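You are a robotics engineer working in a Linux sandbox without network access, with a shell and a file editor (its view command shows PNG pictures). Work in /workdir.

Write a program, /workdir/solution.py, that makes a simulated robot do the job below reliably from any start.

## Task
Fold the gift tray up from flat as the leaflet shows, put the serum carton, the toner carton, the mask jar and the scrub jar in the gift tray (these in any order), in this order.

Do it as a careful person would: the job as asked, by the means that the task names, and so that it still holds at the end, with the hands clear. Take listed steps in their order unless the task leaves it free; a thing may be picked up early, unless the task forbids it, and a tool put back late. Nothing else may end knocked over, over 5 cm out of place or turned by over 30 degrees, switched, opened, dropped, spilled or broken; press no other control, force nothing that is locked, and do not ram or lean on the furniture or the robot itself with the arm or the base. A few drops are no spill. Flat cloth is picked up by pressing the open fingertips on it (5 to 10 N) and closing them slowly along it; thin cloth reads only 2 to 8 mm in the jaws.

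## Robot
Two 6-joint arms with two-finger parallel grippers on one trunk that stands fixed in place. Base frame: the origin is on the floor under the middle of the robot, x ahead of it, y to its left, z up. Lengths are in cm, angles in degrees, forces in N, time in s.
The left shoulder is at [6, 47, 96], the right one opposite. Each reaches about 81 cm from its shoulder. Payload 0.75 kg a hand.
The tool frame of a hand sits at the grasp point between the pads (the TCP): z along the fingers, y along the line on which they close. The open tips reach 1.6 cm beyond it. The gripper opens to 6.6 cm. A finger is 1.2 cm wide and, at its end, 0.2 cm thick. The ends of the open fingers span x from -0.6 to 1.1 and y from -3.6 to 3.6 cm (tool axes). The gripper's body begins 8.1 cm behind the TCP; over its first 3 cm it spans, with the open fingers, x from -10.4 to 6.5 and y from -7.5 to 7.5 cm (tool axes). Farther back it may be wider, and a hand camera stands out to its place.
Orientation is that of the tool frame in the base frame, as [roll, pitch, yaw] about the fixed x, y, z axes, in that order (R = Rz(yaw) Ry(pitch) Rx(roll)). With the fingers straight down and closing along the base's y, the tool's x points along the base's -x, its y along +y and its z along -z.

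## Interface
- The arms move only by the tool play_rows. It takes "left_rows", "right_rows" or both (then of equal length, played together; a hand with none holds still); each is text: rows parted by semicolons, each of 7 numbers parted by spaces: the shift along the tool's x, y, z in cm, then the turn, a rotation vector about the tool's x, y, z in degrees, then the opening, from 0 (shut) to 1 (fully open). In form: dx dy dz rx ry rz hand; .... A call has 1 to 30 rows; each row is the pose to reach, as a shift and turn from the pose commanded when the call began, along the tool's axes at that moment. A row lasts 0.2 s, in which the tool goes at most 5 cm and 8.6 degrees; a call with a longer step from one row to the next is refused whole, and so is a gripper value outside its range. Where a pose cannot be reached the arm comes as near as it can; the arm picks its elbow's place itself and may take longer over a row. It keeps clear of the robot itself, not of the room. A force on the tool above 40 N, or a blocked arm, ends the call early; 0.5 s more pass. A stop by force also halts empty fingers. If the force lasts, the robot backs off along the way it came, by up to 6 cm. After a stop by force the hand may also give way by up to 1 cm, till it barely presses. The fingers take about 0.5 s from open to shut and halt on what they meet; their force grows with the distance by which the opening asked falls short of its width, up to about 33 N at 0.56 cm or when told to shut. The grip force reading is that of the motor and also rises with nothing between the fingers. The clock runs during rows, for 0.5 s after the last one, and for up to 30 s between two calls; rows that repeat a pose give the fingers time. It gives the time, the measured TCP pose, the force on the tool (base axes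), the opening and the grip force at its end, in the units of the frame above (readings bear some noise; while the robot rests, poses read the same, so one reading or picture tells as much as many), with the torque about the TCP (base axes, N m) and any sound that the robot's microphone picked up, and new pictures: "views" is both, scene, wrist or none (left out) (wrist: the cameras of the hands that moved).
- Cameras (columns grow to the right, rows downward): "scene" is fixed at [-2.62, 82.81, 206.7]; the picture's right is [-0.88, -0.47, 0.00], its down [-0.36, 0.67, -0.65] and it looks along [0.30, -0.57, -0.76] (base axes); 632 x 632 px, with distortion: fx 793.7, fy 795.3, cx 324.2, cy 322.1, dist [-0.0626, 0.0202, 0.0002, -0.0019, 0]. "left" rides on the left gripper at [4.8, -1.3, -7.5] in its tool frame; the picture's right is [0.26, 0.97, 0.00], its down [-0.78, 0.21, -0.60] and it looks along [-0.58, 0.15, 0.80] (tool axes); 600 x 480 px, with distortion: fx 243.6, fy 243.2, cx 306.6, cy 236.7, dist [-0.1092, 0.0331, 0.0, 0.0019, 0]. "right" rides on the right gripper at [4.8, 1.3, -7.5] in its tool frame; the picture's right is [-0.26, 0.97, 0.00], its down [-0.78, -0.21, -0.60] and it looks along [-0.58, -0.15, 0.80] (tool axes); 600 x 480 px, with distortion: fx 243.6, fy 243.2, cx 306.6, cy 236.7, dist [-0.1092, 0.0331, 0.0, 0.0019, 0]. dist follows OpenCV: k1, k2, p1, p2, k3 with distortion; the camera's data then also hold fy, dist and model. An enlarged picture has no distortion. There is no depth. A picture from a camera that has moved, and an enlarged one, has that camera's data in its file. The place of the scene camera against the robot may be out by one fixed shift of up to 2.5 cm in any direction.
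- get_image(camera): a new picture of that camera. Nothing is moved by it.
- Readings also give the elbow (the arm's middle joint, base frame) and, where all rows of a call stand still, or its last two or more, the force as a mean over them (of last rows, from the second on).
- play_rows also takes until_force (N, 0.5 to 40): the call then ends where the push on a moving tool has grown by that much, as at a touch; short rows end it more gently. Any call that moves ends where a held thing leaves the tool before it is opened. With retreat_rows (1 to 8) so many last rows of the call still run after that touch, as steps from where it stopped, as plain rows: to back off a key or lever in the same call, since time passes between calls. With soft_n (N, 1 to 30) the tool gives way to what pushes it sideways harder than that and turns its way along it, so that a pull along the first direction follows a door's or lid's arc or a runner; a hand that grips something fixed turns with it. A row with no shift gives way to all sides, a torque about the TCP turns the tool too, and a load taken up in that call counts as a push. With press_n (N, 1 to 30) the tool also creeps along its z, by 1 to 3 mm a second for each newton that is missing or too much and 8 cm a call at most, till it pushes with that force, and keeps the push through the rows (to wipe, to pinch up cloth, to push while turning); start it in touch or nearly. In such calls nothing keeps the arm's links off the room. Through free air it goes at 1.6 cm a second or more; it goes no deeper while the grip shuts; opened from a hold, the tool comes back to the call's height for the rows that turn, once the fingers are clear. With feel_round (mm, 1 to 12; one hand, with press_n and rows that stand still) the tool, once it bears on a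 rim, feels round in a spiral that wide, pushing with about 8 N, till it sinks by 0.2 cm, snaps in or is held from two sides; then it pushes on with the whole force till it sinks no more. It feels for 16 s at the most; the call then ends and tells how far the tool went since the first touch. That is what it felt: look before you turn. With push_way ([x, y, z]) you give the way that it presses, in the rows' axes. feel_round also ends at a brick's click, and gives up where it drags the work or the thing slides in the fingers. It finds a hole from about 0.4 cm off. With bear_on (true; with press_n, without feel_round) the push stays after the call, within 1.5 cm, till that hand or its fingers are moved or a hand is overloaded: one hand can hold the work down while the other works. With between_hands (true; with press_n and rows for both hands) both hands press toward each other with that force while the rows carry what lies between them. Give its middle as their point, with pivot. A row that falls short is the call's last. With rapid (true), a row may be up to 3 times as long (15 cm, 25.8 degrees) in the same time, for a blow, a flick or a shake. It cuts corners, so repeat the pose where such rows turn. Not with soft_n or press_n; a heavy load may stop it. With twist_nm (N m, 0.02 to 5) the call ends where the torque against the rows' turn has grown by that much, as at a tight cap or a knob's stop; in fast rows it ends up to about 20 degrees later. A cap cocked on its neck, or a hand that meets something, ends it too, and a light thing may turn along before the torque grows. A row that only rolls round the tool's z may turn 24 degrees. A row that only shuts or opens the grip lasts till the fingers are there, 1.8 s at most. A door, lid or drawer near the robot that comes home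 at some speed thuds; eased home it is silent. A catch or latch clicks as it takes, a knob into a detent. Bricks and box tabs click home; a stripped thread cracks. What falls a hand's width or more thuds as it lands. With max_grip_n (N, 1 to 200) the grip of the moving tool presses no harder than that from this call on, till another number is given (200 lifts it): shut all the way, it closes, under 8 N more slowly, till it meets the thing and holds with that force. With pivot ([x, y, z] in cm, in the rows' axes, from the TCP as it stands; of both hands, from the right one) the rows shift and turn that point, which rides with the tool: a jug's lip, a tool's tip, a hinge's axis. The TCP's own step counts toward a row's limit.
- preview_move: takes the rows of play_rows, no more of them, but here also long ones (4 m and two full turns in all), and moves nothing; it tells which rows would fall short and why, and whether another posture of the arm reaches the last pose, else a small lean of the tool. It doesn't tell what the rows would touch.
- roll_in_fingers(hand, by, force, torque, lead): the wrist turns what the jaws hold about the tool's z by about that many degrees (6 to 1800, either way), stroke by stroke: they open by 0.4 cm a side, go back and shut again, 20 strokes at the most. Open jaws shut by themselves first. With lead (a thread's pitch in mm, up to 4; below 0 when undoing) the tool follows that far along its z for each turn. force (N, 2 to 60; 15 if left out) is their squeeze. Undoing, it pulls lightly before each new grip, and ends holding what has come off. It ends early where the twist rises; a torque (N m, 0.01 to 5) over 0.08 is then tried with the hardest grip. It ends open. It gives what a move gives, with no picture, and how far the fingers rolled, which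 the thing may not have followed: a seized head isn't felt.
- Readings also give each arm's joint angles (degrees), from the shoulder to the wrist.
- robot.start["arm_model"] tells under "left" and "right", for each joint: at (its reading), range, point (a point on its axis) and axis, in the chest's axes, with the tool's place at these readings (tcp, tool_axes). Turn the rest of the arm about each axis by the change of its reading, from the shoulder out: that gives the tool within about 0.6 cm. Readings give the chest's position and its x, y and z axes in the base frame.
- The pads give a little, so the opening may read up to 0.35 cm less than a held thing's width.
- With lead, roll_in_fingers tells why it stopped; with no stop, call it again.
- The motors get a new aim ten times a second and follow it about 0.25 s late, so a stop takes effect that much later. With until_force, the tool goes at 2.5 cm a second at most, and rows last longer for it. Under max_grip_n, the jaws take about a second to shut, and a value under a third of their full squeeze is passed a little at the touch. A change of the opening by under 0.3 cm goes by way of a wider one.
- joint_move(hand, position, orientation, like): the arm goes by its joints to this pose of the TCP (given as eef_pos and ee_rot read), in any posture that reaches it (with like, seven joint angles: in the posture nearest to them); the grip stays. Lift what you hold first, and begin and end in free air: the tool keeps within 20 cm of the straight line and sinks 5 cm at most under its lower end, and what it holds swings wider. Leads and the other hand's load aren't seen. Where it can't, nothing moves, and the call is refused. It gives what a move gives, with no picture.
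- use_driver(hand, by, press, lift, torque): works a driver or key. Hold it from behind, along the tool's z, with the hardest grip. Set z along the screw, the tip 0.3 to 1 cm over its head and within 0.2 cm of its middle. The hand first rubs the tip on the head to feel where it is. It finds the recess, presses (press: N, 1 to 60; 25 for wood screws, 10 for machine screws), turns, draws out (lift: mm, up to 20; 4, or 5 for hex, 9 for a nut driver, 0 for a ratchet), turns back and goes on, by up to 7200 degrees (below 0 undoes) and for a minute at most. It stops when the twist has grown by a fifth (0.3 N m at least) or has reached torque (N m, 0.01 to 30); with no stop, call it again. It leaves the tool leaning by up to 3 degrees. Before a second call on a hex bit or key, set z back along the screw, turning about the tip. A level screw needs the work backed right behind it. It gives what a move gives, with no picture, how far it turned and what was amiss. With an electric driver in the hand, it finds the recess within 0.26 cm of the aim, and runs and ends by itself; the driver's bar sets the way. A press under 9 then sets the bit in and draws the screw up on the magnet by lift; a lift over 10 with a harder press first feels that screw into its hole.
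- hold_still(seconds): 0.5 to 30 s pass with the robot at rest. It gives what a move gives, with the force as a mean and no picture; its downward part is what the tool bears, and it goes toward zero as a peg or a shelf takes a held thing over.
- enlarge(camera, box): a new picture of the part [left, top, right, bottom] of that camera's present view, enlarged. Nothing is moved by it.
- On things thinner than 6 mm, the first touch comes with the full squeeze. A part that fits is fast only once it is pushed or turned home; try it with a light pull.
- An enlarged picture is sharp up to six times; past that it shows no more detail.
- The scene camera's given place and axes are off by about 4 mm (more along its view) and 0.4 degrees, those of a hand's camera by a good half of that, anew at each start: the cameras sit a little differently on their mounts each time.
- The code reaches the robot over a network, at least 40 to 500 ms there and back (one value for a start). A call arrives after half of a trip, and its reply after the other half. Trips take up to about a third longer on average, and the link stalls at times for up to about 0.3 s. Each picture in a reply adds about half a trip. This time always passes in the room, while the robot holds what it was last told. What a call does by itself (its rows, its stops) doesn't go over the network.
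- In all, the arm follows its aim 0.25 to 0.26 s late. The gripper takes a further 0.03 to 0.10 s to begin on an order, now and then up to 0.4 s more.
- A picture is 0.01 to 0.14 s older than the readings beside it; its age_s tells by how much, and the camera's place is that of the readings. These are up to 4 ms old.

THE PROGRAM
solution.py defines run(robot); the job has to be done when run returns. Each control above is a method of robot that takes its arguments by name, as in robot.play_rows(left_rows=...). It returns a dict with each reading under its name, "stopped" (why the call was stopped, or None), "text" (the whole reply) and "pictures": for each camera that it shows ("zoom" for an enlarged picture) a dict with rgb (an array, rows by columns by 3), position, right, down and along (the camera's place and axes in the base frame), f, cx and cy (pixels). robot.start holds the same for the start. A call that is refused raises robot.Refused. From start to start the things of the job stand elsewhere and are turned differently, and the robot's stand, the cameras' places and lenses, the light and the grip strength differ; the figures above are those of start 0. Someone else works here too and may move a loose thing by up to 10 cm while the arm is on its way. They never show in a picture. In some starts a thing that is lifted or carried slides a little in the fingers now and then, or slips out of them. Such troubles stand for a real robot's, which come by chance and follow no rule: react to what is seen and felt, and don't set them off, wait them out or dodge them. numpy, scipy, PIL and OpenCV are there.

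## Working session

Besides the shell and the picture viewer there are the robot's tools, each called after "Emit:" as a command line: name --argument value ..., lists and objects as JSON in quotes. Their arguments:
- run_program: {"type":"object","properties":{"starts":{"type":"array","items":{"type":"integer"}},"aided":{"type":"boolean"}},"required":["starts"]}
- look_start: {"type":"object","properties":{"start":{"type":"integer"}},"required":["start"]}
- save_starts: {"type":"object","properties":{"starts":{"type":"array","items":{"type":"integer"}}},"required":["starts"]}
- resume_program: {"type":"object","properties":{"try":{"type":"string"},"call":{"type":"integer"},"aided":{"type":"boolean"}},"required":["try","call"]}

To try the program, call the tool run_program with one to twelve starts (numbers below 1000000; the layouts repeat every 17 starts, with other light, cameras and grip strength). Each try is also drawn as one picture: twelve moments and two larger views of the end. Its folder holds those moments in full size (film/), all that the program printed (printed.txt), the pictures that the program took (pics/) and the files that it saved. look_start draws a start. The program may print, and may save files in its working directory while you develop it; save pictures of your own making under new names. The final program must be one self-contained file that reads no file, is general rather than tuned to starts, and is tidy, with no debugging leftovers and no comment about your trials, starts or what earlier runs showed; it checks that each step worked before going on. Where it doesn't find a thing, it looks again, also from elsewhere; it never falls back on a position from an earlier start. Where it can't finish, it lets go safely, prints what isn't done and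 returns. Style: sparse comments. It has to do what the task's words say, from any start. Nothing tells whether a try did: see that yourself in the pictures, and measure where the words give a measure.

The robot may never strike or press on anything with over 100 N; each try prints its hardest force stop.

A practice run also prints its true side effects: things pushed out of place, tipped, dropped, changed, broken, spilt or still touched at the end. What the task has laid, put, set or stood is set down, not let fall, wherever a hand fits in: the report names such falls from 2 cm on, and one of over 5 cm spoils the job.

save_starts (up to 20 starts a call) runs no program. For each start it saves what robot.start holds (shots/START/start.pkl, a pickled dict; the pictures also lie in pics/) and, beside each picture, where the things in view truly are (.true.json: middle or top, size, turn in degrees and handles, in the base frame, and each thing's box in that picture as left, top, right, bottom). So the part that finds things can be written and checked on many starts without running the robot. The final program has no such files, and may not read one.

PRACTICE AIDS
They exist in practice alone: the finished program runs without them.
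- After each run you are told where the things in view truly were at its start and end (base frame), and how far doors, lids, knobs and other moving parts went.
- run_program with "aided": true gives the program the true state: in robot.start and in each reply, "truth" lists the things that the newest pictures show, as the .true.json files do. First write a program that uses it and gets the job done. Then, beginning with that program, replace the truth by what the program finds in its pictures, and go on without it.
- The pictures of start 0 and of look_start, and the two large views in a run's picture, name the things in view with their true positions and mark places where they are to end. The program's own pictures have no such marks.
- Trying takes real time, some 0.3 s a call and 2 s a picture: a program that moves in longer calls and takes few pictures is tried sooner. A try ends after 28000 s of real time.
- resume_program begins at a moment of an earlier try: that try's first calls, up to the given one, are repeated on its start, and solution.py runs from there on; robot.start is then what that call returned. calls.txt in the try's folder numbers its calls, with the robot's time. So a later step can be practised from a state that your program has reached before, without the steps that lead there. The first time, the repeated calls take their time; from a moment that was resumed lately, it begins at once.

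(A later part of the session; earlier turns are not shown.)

Emit:
run_program --starts '[113,114,115,117,118,119,125,123]' --aided true

```text
start 113: the program ran to its end; ended at 842 s after 497 calls; force stops 0; side effects: none; picture: runs/078_start113/film.png
truly, at the start (base frame, cm): gift tray middle [40.8, -5.7, 74.9], turned -88.0 degrees; serum carton middle [58.0, 13.9, 76.5], turned 62.0 degrees; gift tray inside top [41.2, -5.7, 75.1], turned -88.0 degrees; toner carton middle [55.7, -31.3, 76.5], turned 173.0 degrees; mask jar middle [30.9, 31.0, 76.5], turned 8.0 degrees; scrub jar middle [44.9, -34.0, 76.8], turned -128.0 degrees; gift tray left front ear middle [30.6, 9.3, 74.9], turned to 0.0 degrees (shut 90.0, open 0.0); gift tray left wall top middle [40.1, 12.3, 74.9], turned to -0.0 degrees (shut 90.0, open 0.0); gift tray left inner wall middle [39.9, 15.1, 74.9], turned to -0.0 degrees (shut 90.0, open 0.0); gift tray left outer wall middle [40.2, 9.4, 74.9], turned to 0.0 degrees (shut 90.0, open 0.0); gift tray right inner wall middle [41.7, -26.6, 74.9], turned to -0.0 degrees (shut 90.0, open 0.0); gift tray right wall top middle [41.5, -23.7, 74.9], turned to -0.0 degrees (shut 90.0, open 0.0); gift tray left back ear middle [49.7, 10.1, 74.9], turned to 0.0 degrees (shut 90.0, open 0.0); gift tray right outer wall middle [41.4, -20.9, 74.9], turned to 0.0 degrees (shut 90.0, open 0.0); gift tray front wall middle [31.1, -6.1, 74.9], turned to -0.0 degrees (shut 90.0, open 0.0); gift tray right back ear middle [51.0, -20.8, 74.9], turned to 0.0 degrees (shut 90.0, open 0.0)
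truly, at the end (base frame, cm): gift tray middle [41.5, -6.6, 74.9], turned -88.0 degrees; serum carton middle [42.4, 1.0, 76.8], turned 2.0 degrees; gift tray inside top [41.9, -6.6, 75.1], turned -88.0 degrees; toner carton middle [42.9, -14.0, 76.8], turned -178.0 degrees; mask jar middle [31.0, 31.2, 76.5], turned 9.0 degrees; scrub jar middle [39.6, -6.7, 77.1], turned -124.0 degrees; gift tray right wall top middle [41.9, -18.8, 80.0], turned to 92.2 degrees (shut 90.0, open 0.0); gift tray left wall top middle [41.2, 5.7, 80.0], turned to 93.6 degrees (shut 90.0, open 0.0); gift tray right outer wall middle [41.9, -19.2, 77.5], turned to 89.5 degrees (shut 90.0, open 0.0); gift tray right inner wall middle [41.9, -18.5, 77.5], turned to 87.0 degrees (shut 90.0, open 0.0); gift tray left outer wall middle [41.2, 6.0, 77.5], turned to 89.5 degrees (shut 90.0, open 0.0); gift tray left inner wall middle [41.2, 5.3, 77.5], turned to 85.6 degrees (shut 90.0, open 0.0); gift tray left back ear middle [45.1, 5.8, 77.3], turned to 89.6 degrees (shut 90.0, open 0.0); gift tray back wall middle [48.6, -6.4, 77.5], turned to 91.1 degrees (shut 90.0, open 0.0); gift tray front wall middle [34.4, -6.8, 77.5], turned to 91.5 degrees (shut 90.0, open 0.0); blue work board middle [42.9, -5.7, 74.4], turned -88.0 degrees
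truly, parts that move: gift tray left front ear turns from 90 (shut) to 0 (open) degrees: 0 at the start, -74.9 to 162.5 on the way, 89.6 at the end; gift tray left wall top turns from 90 (shut) to 0 (open) degrees: -0 at the start, -0 to 99.9 on the way, 93.6 at the end; gift tray left inner wall turns from 90 (shut) to 0 (open) degrees: -0 at the start, -0 to 103 on the way, 85.6 at the end; gift tray left outer wall turns from 90 (shut) to 0 (open) degrees: 0 at the start, 0 to 90.5 on the way, 89.5 at the end; gift tray right inner wall turns from 90 (shut) to 0 (open) degrees: -0 at the start, -0 to 110.4 on the way, 87 at the end; gift tray right wall top turns from 90 (shut) to 0 (open) degrees: -0 at the start, -0 to 99.4 on the way, 92.2 at the end; gift tray left back ear turns from 90 (shut) to 0 (open) degrees: 0 at the start, -78.1 to 168.4 on the way, 89.6 at the end; gift tray right outer wall turns from 90 (shut) to 0 (open) degrees: 0 at the start, 0 to 90.5 on the way, 89.5 at the end
the mask jar is not where it was
the mask jar is not where it was
the mask jar is not in the jaws
the mask jar is not where it was
there is no way to move the mask jar
there is no way to move the mask jar
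retried: {'fold in the left back ear': 2, 'put the mask jar in the tray': 6}
Not done: put the mask jar in the tray

start 114: the program ran to its end; ended at 735 s after 346 calls; force stops 0; side effects: none; picture: runs/078_start114/film.png
truly, at the start (base frame, cm): gift tray middle [39.4, 7.7, 74.9], turned -89.0 degrees; serum carton middle [57.1, 38.0, 76.5], turned -114.0 degrees; gift tray inside top [39.8, 7.7, 75.1], turned -89.0 degrees; toner carton middle [53.9, -24.4, 76.5], turned -171.0 degrees; mask jar middle [54.9, 24.8, 76.8], turned -25.0 degrees; scrub jar middle [31.9, -29.2, 76.6], turned 155.0 degrees; gift tray front wall middle [29.7, 7.5, 74.9], turned to -0.0 degrees (shut 90.0, open 0.0); gift tray left front ear middle [29.5, 23.0, 74.9], turned to 0.0 degrees (shut 90.0, open 0.0); gift tray left outer wall middle [39.0, 22.9, 74.9], turned to 0.0 degrees (shut 90.0, open 0.0); blue work board middle [41.4, 7.8, 74.4], turned -89.0 degrees; gift tray left wall top middle [39.0, 25.8, 74.9], turned to -0.0 degrees (shut 90.0, open 0.0); gift tray right front ear middle [30.1, -7.9, 74.9], turned to 0.0 degrees (shut 90.0, open 0.0); gift tray right wall top middle [39.8, -10.3, 74.9], turned to -0.0 degrees (shut 90.0, open 0.0); gift tray right inner wall middle [39.8, -13.1, 74.9], turned to -0.0 degrees (shut 90.0, open 0.0); gift tray right outer wall middle [39.7, -7.4, 74.9], turned to 0.0 degrees (shut 90.0, open 0.0); gift tray left inner wall middle [38.9, 28.6, 74.9], turned to -0.0 degrees (shut 90.0, open 0.0)
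truly, at the end (base frame, cm): gift tray middle [39.9, 8.3, 74.9], turned -89.0 degrees; serum carton middle [57.3, 38.1, 76.5], turned -114.0 degrees; gift tray inside top [40.3, 8.3, 75.1], turned -89.0 degrees; toner carton middle [54.0, -24.4, 76.5], turned -171.0 degrees; mask jar middle [48.4, 41.1, 76.8], turned -24.0 degrees; scrub jar middle [32.0, -29.4, 76.5], turned 155.0 degrees; gift tray right inner wall middle [40.1, -5.0, 80.5], turned to 71.9 degrees (shut 90.0, open 0.0); gift tray right wall top middle [40.1, -7.4, 79.3], turned to 37.0 degrees (shut 90.0, open 0.0); gift tray right outer wall middle [40.1, -5.8, 77.0], turned to 52.2 degrees (shut 90.0, open 0.0); gift tray left front ear middle [35.8, 20.7, 77.3], turned to 86.1 degrees (shut 90.0, open 0.0); gift tray right front ear middle [36.2, -4.1, 77.3], turned to 88.6 degrees (shut 90.0, open 0.0); gift tray left back ear middle [43.6, 20.7, 77.3], turned to 87.9 degrees (shut 90.0, open 0.0); gift tray right back ear middle [43.9, -4.0, 77.3], turned to 88.6 degrees (shut 90.0, open 0.0); gift tray left wall top middle [39.6, 26.3, 75.0], turned to -0.0 degrees (shut 90.0, open 0.0); gift tray left outer wall middle [39.7, 23.5, 75.0], turned to 0.3 degrees (shut 90.0, open 0.0); gift tray left inner wall middle [39.6, 29.2, 75.0], turned to -0.0 degrees (shut 90.0, open 0.0)
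truly, parts that move: gift tray front wall turns from 90 (shut) to 0 (open) degrees: -0 at the start, -0.1 to 159 on the way, 91.5 at the end; gift tray left front ear turns from 90 (shut) to 0 (open) degrees: 0 at the start, -72.8 to 166 on the way, 86.1 at the end; gift tray left outer wall turns from 90 (shut) to 0 (open) degrees: 0 at the start, 0 to 1.5 on the way, 0.3 at the end; gift tray left wall top turns from 90 (shut) to 0 (open) degrees: -0 at the start, -0 to -0 on the way, -0 at the end; gift tray right front ear turns from 90 (shut) to 0 (open) degrees: 0 at the start, -67.8 to 167.7 on the way, 88.6 at the end; gift tray right wall top turns from 90 (shut) to 0 (open) degrees: -0 at the start, -0 to 71.6 on the way, 37 at the end; gift tray right inner wall turns from 90 (shut) to 0 (open) degrees: -0 at the start, -0 to 120.7 on the way, 71.9 at the end; gift tray right outer wall turns from 90 (shut) to 0 (open) degrees: 0 at the start, 0 to 90.5 on the way, 52.2 at the end
retried: {'close the right end': 6}
Not done: close the right end; close the left end; put the scrub jar in the tray; put the mask jar in the tray

start 115: the program ran to its end; ended at 738 s after 400 calls; force stops 0; side effects: none; picture: runs/078_start115/film.png
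truly, at the start (base frame, cm): gift tray middle [39.0, -5.0, 74.9], turned -89.0 degrees; serum carton middle [43.3, 32.0, 76.4], turned -35.0 degrees; gift tray inside top [39.4, -5.0, 75.1], turned -89.0 degrees; toner carton middle [57.4, -1.1, 76.5], turned 132.0 degrees; mask jar middle [30.1, 36.4, 76.0], turned -174.0 degrees; scrub jar middle [31.5, -32.0, 76.8], turned -93.0 degrees; gift tray right front ear middle [29.7, -20.6, 74.9], turned to 0.0 degrees (shut 90.0, open 0.0); gift tray right outer wall middle [39.2, -20.2, 74.9], turned to 0.0 degrees (shut 90.0, open 0.0); gift tray front wall middle [29.3, -5.1, 74.9], turned to 0.0 degrees (shut 90.0, open 0.0); gift tray right wall top middle [39.3, -23.0, 74.9], turned to 0.0 degrees (shut 90.0, open 0.0); gift tray right inner wall middle [39.3, -25.9, 74.9], turned to 0.0 degrees (shut 90.0, open 0.0); blue work board middle [41.0, -5.0, 74.4], turned -89.0 degrees; gift tray right back ear middle [48.8, -20.3, 74.9], turned to 0.0 degrees (shut 90.0, open 0.0); gift tray left front ear middle [29.2, 10.3, 74.9], turned to 0.0 degrees (shut 90.0, open 0.0); gift tray left wall top middle [38.8, 13.0, 74.9], turned to 0.0 degrees (shut 90.0, open 0.0); gift tray left inner wall middle [38.7, 15.9, 74.9], turned to 0.0 degrees (shut 90.0, open 0.0)
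truly, at the end (base frame, cm): gift tray middle [39.4, -3.8, 74.9], turned -85.0 degrees; serum carton middle [38.6, 3.1, 76.8], turned 6.0 degrees; gift tray inside top [39.8, -3.8, 75.1], turned -85.0 degrees; toner carton middle [56.7, 18.5, 76.5], turned -179.0 degrees; mask jar middle [36.4, -4.5, 77.1], turned -168.0 degrees; scrub jar middle [42.4, -3.0, 77.1], turned -87.0 degrees; gift tray right wall top middle [40.6, -16.1, 80.0], turned to 92.8 degrees (shut 90.0, open 0.0); gift tray left wall top middle [38.3, 8.4, 80.0], turned to 92.3 degrees (shut 90.0, open 0.0); gift tray right outer wall middle [40.6, -16.4, 77.5], turned to 89.5 degrees (shut 90.0, open 0.0); gift tray right inner wall middle [40.5, -15.7, 77.5], turned to 86.4 degrees (shut 90.0, open 0.0); gift tray left outer wall middle [38.2, 8.7, 77.5], turned to 89.5 degrees (shut 90.0, open 0.0); gift tray left inner wall middle [38.3, 8.0, 77.5], turned to 86.9 degrees (shut 90.0, open 0.0); gift tray front wall middle [32.3, -4.5, 77.5], turned to 91.0 degrees (shut 90.0, open 0.0); gift tray back wall middle [46.5, -3.2, 77.5], turned to 91.5 degrees (shut 90.0, open 0.0); blue work board middle [41.1, -5.0, 74.4], turned -89.0 degrees; leaflet middle [74.7, -23.8, 87.3], turned -91.0 degrees
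truly, parts that move: gift tray right front ear turns from 90 (shut) to 0 (open) degrees: 0 at the start, -69.8 to 166.1 on the way, 89.6 at the end; gift tray right outer wall turns from 90 (shut) to 0 (open) degrees: 0 at the start, 0 to 90.6 on the way, 89.5 at the end; gift tray front wall turns from 90 (shut) to 0 (open) degrees: 0 at the start, 0 to 158.2 on the way, 91 at the end; gift tray right wall top turns from 90 (shut) to 0 (open) degrees: 0 at the start, 0 to 99.6 on the way, 92.8 at the end; gift tray right inner wall turns from 90 (shut) to 0 (open) degrees: 0 at the start, 0 to 109.3 on the way, 86.4 at the end; gift tray right back ear turns from 90 (shut) to 0 (open) degrees: 0 at the start, -78.9 to 165.5 on the way, 89.6 at the end; gift tray left front ear turns from 90 (shut) to 0 (open) degrees: 0 at the start, -68.7 to 169.2 on the way, 89.6 at the end; gift tray left wall top turns from 90 (shut) to 0 (open) degrees: 0 at the start, 0 to 99.2 on the way, 92.3 at the end
there is no way to move the toner carton
there is no way to move the toner carton
there is no way to move the toner carton
there is no way to move the toner carton
there is no way to move the toner carton
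there is no way to move the toner carton
retried: {'close the left end': 3, 'put the toner carton in the tray': 6}
Not done: put the toner carton in the tray

start 117: the program ran to its end; ended at 681 s after 340 calls; force stops 0; side effects: none; picture: runs/078_start117/film.png
truly, at the start (base frame, cm): gift tray middle [46.1, 6.9, 74.9], turned -91.0 degrees; serum carton middle [48.4, 44.5, 76.4], turned -94.0 degrees; gift tray inside top [46.5, 6.9, 75.1], turned -91.0 degrees; toner carton middle [49.9, -23.4, 76.5], turned 117.0 degrees; mask jar middle [63.6, 28.7, 76.8], turned -133.0 degrees; scrub jar middle [62.2, -13.6, 76.8], turned -41.0 degrees; gift tray right front ear middle [36.3, -8.4, 74.9], turned to 0.0 degrees (shut 90.0, open 0.0); gift tray right outer wall middle [45.9, -8.3, 74.9], turned to 0.0 degrees (shut 90.0, open 0.0); gift tray right wall top middle [45.8, -11.2, 74.9], turned to 0.0 degrees (shut 90.0, open 0.0); gift tray front wall middle [36.4, 7.0, 74.9], turned to 0.0 degrees (shut 90.0, open 0.0); gift tray right inner wall middle [45.8, -14.0, 74.9], turned to 0.0 degrees (shut 90.0, open 0.0); blue work board middle [48.1, 6.8, 74.4], turned -91.0 degrees; gift tray right back ear middle [55.4, -8.7, 74.9], turned to 0.0 degrees (shut 90.0, open 0.0); gift tray left front ear middle [36.8, 22.5, 74.9], turned to 0.0 degrees (shut 90.0, open 0.0); gift tray back wall middle [55.8, 6.7, 74.9], turned to 0.0 degrees (shut 90.0, open 0.0); gift tray left outer wall middle [46.4, 22.0, 74.9], turned to 0.0 degrees (shut 90.0, open 0.0)
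truly, at the end (base frame, cm): gift tray middle [37.7, 8.1, 74.9], turned -87.0 degrees; serum carton middle [38.0, 15.8, 76.8], turned -179.0 degrees; gift tray inside top [38.1, 8.1, 75.1], turned -87.0 degrees; toner carton middle [38.7, 0.7, 76.8], turned -178.0 degrees; mask jar middle [41.4, 8.7, 77.1], turned -130.0 degrees; scrub jar middle [35.5, 7.7, 77.1], turned -39.0 degrees; gift tray left wall top middle [37.1, 20.3, 80.0], turned to 92.9 degrees (shut 90.0, open 0.0); gift tray right wall top middle [38.4, -4.2, 80.0], turned to 92.1 degrees (shut 90.0, open 0.0); gift tray left outer wall middle [37.1, 20.7, 77.5], turned to 89.5 degrees (shut 90.0, open 0.0); gift tray left inner wall middle [37.1, 20.0, 77.5], turned to 86.3 degrees (shut 90.0, open 0.0); gift tray right outer wall middle [38.4, -4.5, 77.5], turned to 89.5 degrees (shut 90.0, open 0.0); gift tray right inner wall middle [38.3, -3.8, 77.5], turned to 87.1 degrees (shut 90.0, open 0.0); gift tray front wall middle [30.7, 7.7, 77.5], turned to 91.4 degrees (shut 90.0, open 0.0); gift tray back wall middle [44.8, 8.4, 77.5], turned to 91.3 degrees (shut 90.0, open 0.0); blue work board middle [48.2, 6.8, 74.4], turned -91.0 degrees; pink face cloth middle [38.7, -44.6, 76.0]
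truly, parts that move: gift tray right front ear turns from 90 (shut) to 0 (open) degrees: 0 at the start, -73.6 to 172 on the way, 89.6 at the end; gift tray right outer wall turns from 90 (shut) to 0 (open) degrees: 0 at the start, 0 to 90.5 on the way, 89.5 at the end; gift tray right wall top turns from 90 (shut) to 0 (open) degrees: 0 at the start, -0.1 to 99.3 on the way, 92.1 at the end; gift tray front wall turns from 90 (shut) to 0 (open) degrees: 0 at the start, 0 to 159.3 on the way, 91.4 at the end; gift tray right inner wall turns from 90 (shut) to 0 (open) degrees: 0 at the start, 0 to 110.6 on the way, 87.1 at the end; gift tray right back ear turns from 90 (shut) to 0 (open) degrees: 0 at the start, -78.1 to 165.4 on the way, 89.6 at the end; gift tray left front ear turns from 90 (shut) to 0 (open) degrees: 0 at the start, -73.6 to 166 on the way, 89.6 at the end; gift tray back wall turns from 90 (shut) to 0 (open) degrees: 0 at the start, 0 to 160.7 on the way, 91.3 at the end
retried: {}
The tray is folded and packed.

start 118: the program ran to its end; ended at 945 s after 425 calls; force stops 0; side effects: none; picture: runs/078_start118/film.png
truly, at the start (base frame, cm): gift tray middle [43.8, -9.3, 74.9], turned -89.0 degrees; serum carton middle [41.3, 32.9, 75.7], turned -177.0 degrees; gift tray inside top [44.2, -9.3, 75.1], turned -89.0 degrees; toner carton middle [60.9, -30.5, 76.5], turned -88.0 degrees; mask jar middle [31.8, 21.2, 76.8], turned 28.0 degrees; scrub jar middle [61.0, -40.9, 76.8], turned 49.0 degrees; gift tray left front ear middle [34.1, 6.0, 74.9], turned to 0.0 degrees (shut 90.0, open 0.0); gift tray left outer wall middle [43.7, 5.9, 74.9], turned to 0.0 degrees (shut 90.0, open 0.0); gift tray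 left wall top middle [43.6, 8.7, 74.9], turned to 0.0 degrees (shut 90.0, open 0.0); gift tray front wall middle [34.1, -9.4, 74.9], turned to 0.0 degrees (shut 90.0, open 0.0); gift tray left inner wall middle [43.6, 11.6, 74.9], turned to 0.0 degrees (shut 90.0, open 0.0); gift tray right front ear middle [34.4, -24.8, 74.9], turned to 0.0 degrees (shut 90.0, open 0.0); gift tray right outer wall middle [44.0, -24.4, 74.9], turned to 0.0 degrees (shut 90.0, open 0.0); blue work board middle [45.8, -9.3, 74.4], turned -89.0 degrees; gift tray right wall top middle [44.0, -27.3, 74.9], turned to 0.0 degrees (shut 90.0, open 0.0); gift tray left back ear middle [53.3, 6.2, 74.9], turned to 0.0 degrees (shut 90.0, open 0.0)
truly, at the end (base frame, cm): gift tray middle [38.5, -9.1, 74.9], turned -91.0 degrees; serum carton middle [39.1, -1.9, 76.8], turned 178.0 degrees; gift tray inside top [38.9, -9.1, 75.1], turned -91.0 degrees; toner carton middle [39.4, -16.1, 76.8], turned 1.0 degrees; mask jar middle [35.7, -9.3, 77.1], turned 46.0 degrees; scrub jar middle [41.8, -8.7, 77.1], turned 51.0 degrees; gift tray left wall top middle [38.6, 3.2, 80.0], turned to 92.2 degrees (shut 90.0, open 0.0); gift tray right wall top middle [38.3, -21.3, 80.0], turned to 93.0 degrees (shut 90.0, open 0.0); gift tray left outer wall middle [38.6, 3.5, 77.5], turned to 89.5 degrees (shut 90.0, open 0.0); gift tray right outer wall middle [38.3, -21.7, 77.5], turned to 89.5 degrees (shut 90.0, open 0.0); gift tray left inner wall middle [38.6, 2.8, 77.5], turned to 87.0 degrees (shut 90.0, open 0.0); gift tray right inner wall middle [38.3, -21.0, 77.5], turned to 86.2 degrees (shut 90.0, open 0.0); gift tray back wall middle [45.5, -9.1, 77.5], turned to 91.5 degrees (shut 90.0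, open 0.0); gift tray front wall middle [31.4, -9.0, 77.5], turned to 91.5 degrees (shut 90.0, open 0.0); blue work board middle [45.9, -9.3, 74.4], turned -89.0 degrees; pink face cloth middle [38.7, -59.6, 76.0]
truly, parts that move: gift tray left front ear turns from 90 (shut) to 0 (open) degrees: 0 at the start, -68.3 to 172 on the way, 89.6 at the end; gift tray left outer wall turns from 90 (shut) to 0 (open) degrees: 0 at the start, -0.1 to 90.5 on the way, 89.5 at the end; gift tray left wall top turns from 90 (shut) to 0 (open) degrees: 0 at the start, 0 to 99.9 on the way, 92.2 at the end; gift tray front wall turns from 90 (shut) to 0 (open) degrees: 0 at the start, 0 to 158.5 on the way, 91.5 at the end; gift tray left inner wall turns from 90 (shut) to 0 (open) degrees: 0 at the start, 0 to 110.7 on the way, 87 at the end; gift tray right front ear turns from 90 (shut) to 0 (open) degrees: 0 at the start, -71 to 167.7 on the way, 89.6 at the end; gift tray right outer wall turns from 90 (shut) to 0 (open) degrees: 0 at the start, 0 to 90.5 on the way, 89.5 at the end; gift tray right wall top turns from 90 (shut) to 0 (open) degrees: 0 at the start, -0.1 to 99.5 on the way, 93 at the end
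the scrub jar is not where it was
retried: {'fold in the left front ear': 2, 'slide the tray back': 2, 'close the right end': 3, 'close the left end': 3, 'put the scrub jar in the tray': 2}
The tray is folded and packed.

start 119: the program ran to its end; ended at 709 s after 362 calls; force stops 0; side effects: none; picture: runs/078_start119/film.png
truly, at the start (base frame, cm): gift tray middle [51.9, 1.5, 74.9], turned -90.0 degrees; serum carton middle [58.6, 28.6, 76.5], turned 174.0 degrees; gift tray inside top [52.3, 1.5, 75.1], turned -90.0 degrees; toner carton middle [66.9, -30.9, 76.5], turned 141.0 degrees; mask jar middle [57.6, 35.8, 76.8], turned 168.0 degrees; scrub jar middle [41.6, -23.2, 76.8], turned 66.0 degrees; gift tray right front ear middle [42.4, -13.9, 74.9], turned to 0.0 degrees (shut 90.0, open 0.0); gift tray front wall middle [42.2, 1.5, 74.9], turned to 0.0 degrees (shut 90.0, open 0.0); gift tray right outer wall middle [52.0, -13.6, 74.9], turned to 0.0 degrees (shut 90.0, open 0.0); gift tray right wall top middle [52.0, -16.5, 74.9], turned to 0.0 degrees (shut 90.0, open 0.0); gift tray right inner wall middle [52.0, -19.4, 74.9], turned to 0.0 degrees (shut 90.0, open 0.0); blue work board middle [53.9, 1.5, 74.4], turned -90.0 degrees; gift tray right back ear middle [61.5, -13.9, 74.9], turned to 0.0 degrees (shut 90.0, open 0.0); gift tray left front ear middle [42.3, 16.9, 74.9], turned to 0.0 degrees (shut 90.0, open 0.0); gift tray back wall middle [61.6, 1.6, 74.9], turned to 0.0 degrees (shut 90.0, open 0.0); gift tray left outer wall middle [51.8, 16.7, 74.9], turned to 0.0 degrees (shut 90.0, open 0.0)
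truly, at the end (base frame, cm): gift tray middle [44.5, 2.1, 74.9], turned -87.0 degrees; serum carton middle [43.9, 9.2, 76.8], turned -178.0 degrees; gift tray inside top [44.9, 2.1, 75.1], turned -87.0 degrees; toner carton middle [45.6, -4.9, 76.8], turned -178.0 degrees; mask jar middle [47.7, 2.3, 77.1], turned 170.0 degrees; scrub jar middle [42.3, 2.5, 77.1], turned 88.0 degrees; gift tray left wall top middle [43.8, 14.3, 80.0], turned to 92.9 degrees (shut 90.0, open 0.0); gift tray right wall top middle [45.2, -10.2, 80.0], turned to 92.8 degrees (shut 90.0, open 0.0); gift tray left outer wall middle [43.8, 14.6, 77.5], turned to 89.5 degrees (shut 90.0, open 0.0); gift tray right outer wall middle [45.2, -10.5, 77.5], turned to 89.5 degrees (shut 90.0, open 0.0); gift tray left inner wall middle [43.9, 13.9, 77.5], turned to 86.3 degrees (shut 90.0, open 0.0); gift tray right inner wall middle [45.1, -9.8, 77.5], turned to 86.4 degrees (shut 90.0, open 0.0); gift tray front wall middle [37.4, 1.7, 77.5], turned to 91.4 degrees (shut 90.0, open 0.0); gift tray back wall middle [51.6, 2.4, 77.5], turned to 91.4 degrees (shut 90.0, open 0.0); blue work board middle [54.0, 1.6, 74.4], turned -90.0 degrees; pink face cloth middle [43.7, -49.6, 76.0]
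truly, parts that move: gift tray right front ear turns from 90 (shut) to 0 (open) degrees: 0 at the start, -72.4 to 166.7 on the way, 89.6 at the end; gift tray front wall turns from 90 (shut) to 0 (open) degrees: 0 at the start, -2.5 to 158.9 on the way, 91.4 at the end; gift tray right outer wall turns from 90 (shut) to 0 (open) degrees: 0 at the start, 0 to 90.5 on the way, 89.5 at the end; gift tray right wall top turns from 90 (shut) to 0 (open) degrees: 0 at the start, 0 to 99.7 on the way, 92.8 at the end; gift tray right inner wall turns from 90 (shut) to 0 (open) degrees: 0 at the start, 0 to 110.2 on the way, 86.4 at the end; gift tray right back ear turns from 90 (shut) to 0 (open) degrees: 0 at the start, -76.4 to 163.5 on the way, 89.6 at the end; gift tray left front ear turns from 90 (shut) to 0 (open) degrees: 0 at the start, -72.4 to 167.6 on the way, 89.6 at the end; gift tray back wall turns from 90 (shut) to 0 (open) degrees: 0 at the start, -0.1 to 160.2 on the way, 91.4 at the end
retried: {}
The tray is folded and packed.

start 125: the program ran to its end; ended at 715 s after 375 calls; force stops 0; side effects: none; picture: runs/078_start125/film.png
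truly, at the start (base frame, cm): gift tray middle [46.1, -2.9, 74.9], turned -88.0 degrees; serum carton middle [55.9, 25.2, 76.5], turned -95.0 degrees; gift tray inside top [46.5, -2.9, 75.1], turned -88.0 degrees; toner carton middle [63.0, -16.7, 76.5], turned -97.0 degrees; mask jar middle [43.8, 24.1, 76.8], turned -99.0 degrees; scrub jar middle [50.7, -37.8, 76.8], turned 113.0 degrees; gift tray right front ear middle [37.0, -18.6, 74.9], turned to 0.0 degrees (shut 90.0, open 0.0); gift tray front wall middle [36.4, -3.2, 74.9], turned to 0.0 degrees (shut 90.0, open 0.0); gift tray right outer wall middle [46.6, -18.0, 74.9], turned to 0.0 degrees (shut 90.0, open 0.0); gift tray right wall top middle [46.7, -20.9, 74.9], turned to 0.0 degrees (shut 90.0, open 0.0); blue work board middle [48.1, -2.8, 74.4], turned -88.0 degrees; gift tray right inner wall middle [46.8, -23.7, 74.9], turned to 0.0 degrees (shut 90.0, open 0.0); gift tray left front ear middle [36.0, 12.2, 74.9], turned to 0.0 degrees (shut 90.0, open 0.0); gift tray right back ear middle [56.2, -18.0, 74.9], turned to 0.0 degrees (shut 90.0, open 0.0); gift tray back wall middle [55.8, -2.6, 74.9], turned to 0.0 degrees (shut 90.0, open 0.0); gift tray left outer wall middle [45.6, 12.3, 74.9], turned to 0.0 degrees (shut 90.0, open 0.0)
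truly, at the end (base frame, cm): gift tray middle [37.8, -3.1, 74.9], turned -92.0 degrees; serum carton middle [38.4, 4.2, 76.8], turned 2.0 degrees; gift tray inside top [38.2, -3.1, 75.1], turned -92.0 degrees; toner carton middle [37.8, -9.3, 76.8], turned 180.0 degrees; mask jar middle [35.5, -2.6, 77.1], turned -98.0 degrees; scrub jar middle [40.7, -2.7, 77.1], turned 110.0 degrees; gift tray left wall top middle [38.3, 9.1, 80.0], turned to 93.1 degrees (shut 90.0, open 0.0); gift tray right wall top middle [37.3, -15.4, 80.0], turned to 91.7 degrees (shut 90.0, open 0.0); gift tray left outer wall middle [38.3, 9.5, 77.5], turned to 89.5 degrees (shut 90.0, open 0.0); gift tray left inner wall middle [38.3, 8.8, 77.5], turned to 86.1 degrees (shut 90.0, open 0.0); gift tray right outer wall middle [37.3, -15.7, 77.5], turned to 89.5 degrees (shut 90.0, open 0.0); gift tray right inner wall middle [37.3, -15.0, 77.5], turned to 87.5 degrees (shut 90.0, open 0.0); gift tray right back ear middle [41.3, -15.5, 77.4], turned to 89.6 degrees (shut 90.0, open 0.0); gift tray front wall middle [30.7, -2.8, 77.5], turned to 91.4 degrees (shut 90.0, open 0.0); gift tray back wall middle [44.9, -3.4, 77.5], turned to 90.0 degrees (shut 90.0, open 0.0); blue work board middle [48.2, -2.8, 74.4], turned -88.0 degrees
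truly, parts that move: gift tray right front ear turns from 90 (shut) to 0 (open) degrees: 0 at the start, -73.3 to 170.9 on the way, 89.6 at the end; gift tray front wall turns from 90 (shut) to 0 (open) degrees: 0 at the start, 0 to 159.2 on the way, 91.4 at the end; gift tray right outer wall turns from 90 (shut) to 0 (open) degrees: 0 at the start, 0 to 90.5 on the way, 89.5 at the end; gift tray right wall top turns from 90 (shut) to 0 (open) degrees: 0 at the start, 0 to 99.6 on the way, 91.7 at the end; gift tray right inner wall turns from 90 (shut) to 0 (open) degrees: 0 at the start, -0.1 to 110.8 on the way, 87.5 at the end; gift tray left front ear turns from 90 (shut) to 0 (open) degrees: 0 at the start, -73.3 to 171.4 on the way, 89.6 at the end; gift tray right back ear turns from 90 (shut) to 0 (open) degrees: 0 at the start, -78.9 to 162.6 on the way, 89.6 at the end; gift tray back wall turns from 90 (shut) to 0 (open) degrees: 0 at the start, 0 to 161.4 on the way, 90 at the end
retried: {'fold in the left front ear': 2}
The tray is folded and packed.

start 123: the program ran to its end; ended at 731 s after 364 calls; force stops 0; side effects: none; picture: runs/078_start123/film.png
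truly, at the start (base frame, cm): gift tray middle [39.2, 6.2, 74.9], turned -88.0 degrees; serum carton middle [29.0, 41.6, 76.5], turned 84.0 degrees; gift tray inside top [39.6, 6.2, 75.1], turned -88.0 degrees; toner carton middle [32.0, -27.8, 76.5], turned -112.0 degrees; mask jar middle [55.9, 26.7, 76.8], turned 121.0 degrees; scrub jar middle [57.7, -3.8, 76.8], turned -161.0 degrees; gift tray right outer wall middle [39.6, -9.0, 74.9], turned to 0.0 degrees (shut 90.0, open 0.0); gift tray right front ear middle [30.1, -9.5, 74.9], turned to 0.0 degrees (shut 90.0, open 0.0); gift tray right wall top middle [39.7, -11.9, 74.9], turned to 0.0 degrees (shut 90.0, open 0.0); gift tray left outer wall middle [38.8, 21.3, 74.9], turned to 0.0 degrees (shut 90.0, open 0.0); gift tray left wall top middle [38.7, 24.2, 74.9], turned to 0.0 degrees (shut 90.0, open 0.0); gift tray right inner wall middle [39.8, -14.7, 74.9], turned to 0.0 degrees (shut 90.0, open 0.0); gift tray front wall middle [29.5, 5.9, 74.9], turned to 0.0 degrees (shut 90.0, open 0.0); gift tray left inner wall middle [38.7, 27.0, 74.9], turned to 0.0 degrees (shut 90.0, open 0.0); gift tray left front ear middle [29.2, 21.3, 74.9], turned to 0.0 degrees (shut 90.0, open 0.0); blue work board middle [41.2, 6.2, 74.4], turned -88.0 degrees
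truly, at the end (base frame, cm): gift tray middle [37.2, 6.5, 74.9], turned -91.0 degrees; serum carton middle [36.9, 12.9, 76.8], turned -2.0 degrees; gift tray inside top [37.6, 6.5, 75.1], turned -91.0 degrees; toner carton middle [37.1, -0.8, 76.8], turned 179.0 degrees; mask jar middle [39.7, 5.5, 77.1], turned 119.0 degrees; scrub jar middle [34.5, 6.7, 77.1], turned -137.0 degrees; gift tray right wall top middle [37.0, -5.7, 80.0], turned to 91.7 degrees (shut 90.0, open 0.0); gift tray left wall top middle [37.4, 18.8, 80.0], turned to 91.3 degrees (shut 90.0, open 0.0); gift tray right outer wall middle [37.0, -6.1, 77.5], turned to 89.4 degrees (shut 90.0, open 0.0); gift tray left outer wall middle [37.4, 19.1, 77.5], turned to 89.4 degrees (shut 90.0, open 0.0); gift tray right inner wall middle [37.0, -5.4, 77.5], turned to 87.5 degrees (shut 90.0, open 0.0); gift tray left inner wall middle [37.4, 18.4, 77.5], turned to 87.9 degrees (shut 90.0, open 0.0); gift tray right front ear middle [32.9, -5.7, 77.5], turned to 89.6 degrees (shut 90.0, open 0.0); gift tray left front ear middle [33.3, 18.9, 77.5], turned to 89.6 degrees (shut 90.0, open 0.0); gift tray left back ear middle [41.3, 18.7, 77.4], turned to 89.6 degrees (shut 90.0, open 0.0); gift tray front wall middle [29.9, 6.6, 77.5], turned to 87.4 degrees (shut 90.0, open 0.0)
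truly, parts that move: gift tray right outer wall turns from 90 (shut) to 0 (open) degrees: 0 at the start, 0 to 90.5 on the way, 89.4 at the end; gift tray right front ear turns from 90 (shut) to 0 (open) degrees: 0 at the start, -45.4 to 165.9 on the way, 89.6 at the end; gift tray right wall top turns from 90 (shut) to 0 (open) degrees: 0 at the start, 0 to 99.1 on the way, 91.7 at the end; gift tray left outer wall turns from 90 (shut) to 0 (open) degrees: 0 at the start, 0 to 90.5 on the way, 89.4 at the end; gift tray left wall top turns from 90 (shut) to 0 (open) degrees: 0 at the start, 0 to 99.6 on the way, 91.3 at the end; gift tray right inner wall turns from 90 (shut) to 0 (open) degrees: 0 at the start, 0 to 109.6 on the way, 87.5 at the end; gift tray front wall turns from 90 (shut) to 0 (open) degrees: 0 at the start, -0.1 to 151.2 on the way, 87.4 at the end; gift tray left inner wall turns from 90 (shut) to 0 (open) degrees: 0 at the start, 0 to 110.7 on the way, 87.9 at the end
retried: {'seat the left tabs': 2}
The tray is folded and packed.
```

```bash
cd /workdir; ls; wc -l src/*.py; cat mk3 lg; ls runs 2>/dev/null | tail -20
```

```text
dev
kk
lg
mk
mk2
mk3
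mkres
mont
pics
pr
runs
seg
shots
solution.py
src
start0
  287 src/a_kin.py
  132 src/b_model.py
  389 src/c_fold.py
  161 src/d_pack.py
  383 src/e_see.py
  115 src/f_job.py
 1467 total
#!/bin/bash
cd /workdir; cat src/a_kin.py src/b_model.py src/c_fold.py src/d_pack.py src/e_see.py src/f_job.py "$@" > solution.py; python3 -m pyflakes solution.py 2>/dev/null | grep -v redefin; python3 -c "import ast;ast.parse(open('solution.py').read())"
#!/bin/bash
# lg RUN PATTERN
grep -E "${2:-.}" $(ls /workdir/runs/$1/log.txt | head -1) | sed -e 's/ q5=[0-9]*//' -e 's/\. \+/ /g' -e 's/\[ \+/[/g' -e 's/  */ /g' -e 's/ [lr][bf]e=-[34][0-9]//g' -e 's/ [lr][bf]e=\(8[4-9]\|9[0-5]\)//g' -e 's/ [bf]w=\(8[89]\|9[0-8]\)//g' | cut -c1-${W:-190}
071_start102
071_start106
071_start107
071_start108
071_start110
071_start111
072_start102
073_start102
074_start102
075_start102
076_start102
077_start102
078_start113
078_start114
078_start115
078_start117
078_start118
078_start119
078_start123
078_start125
```

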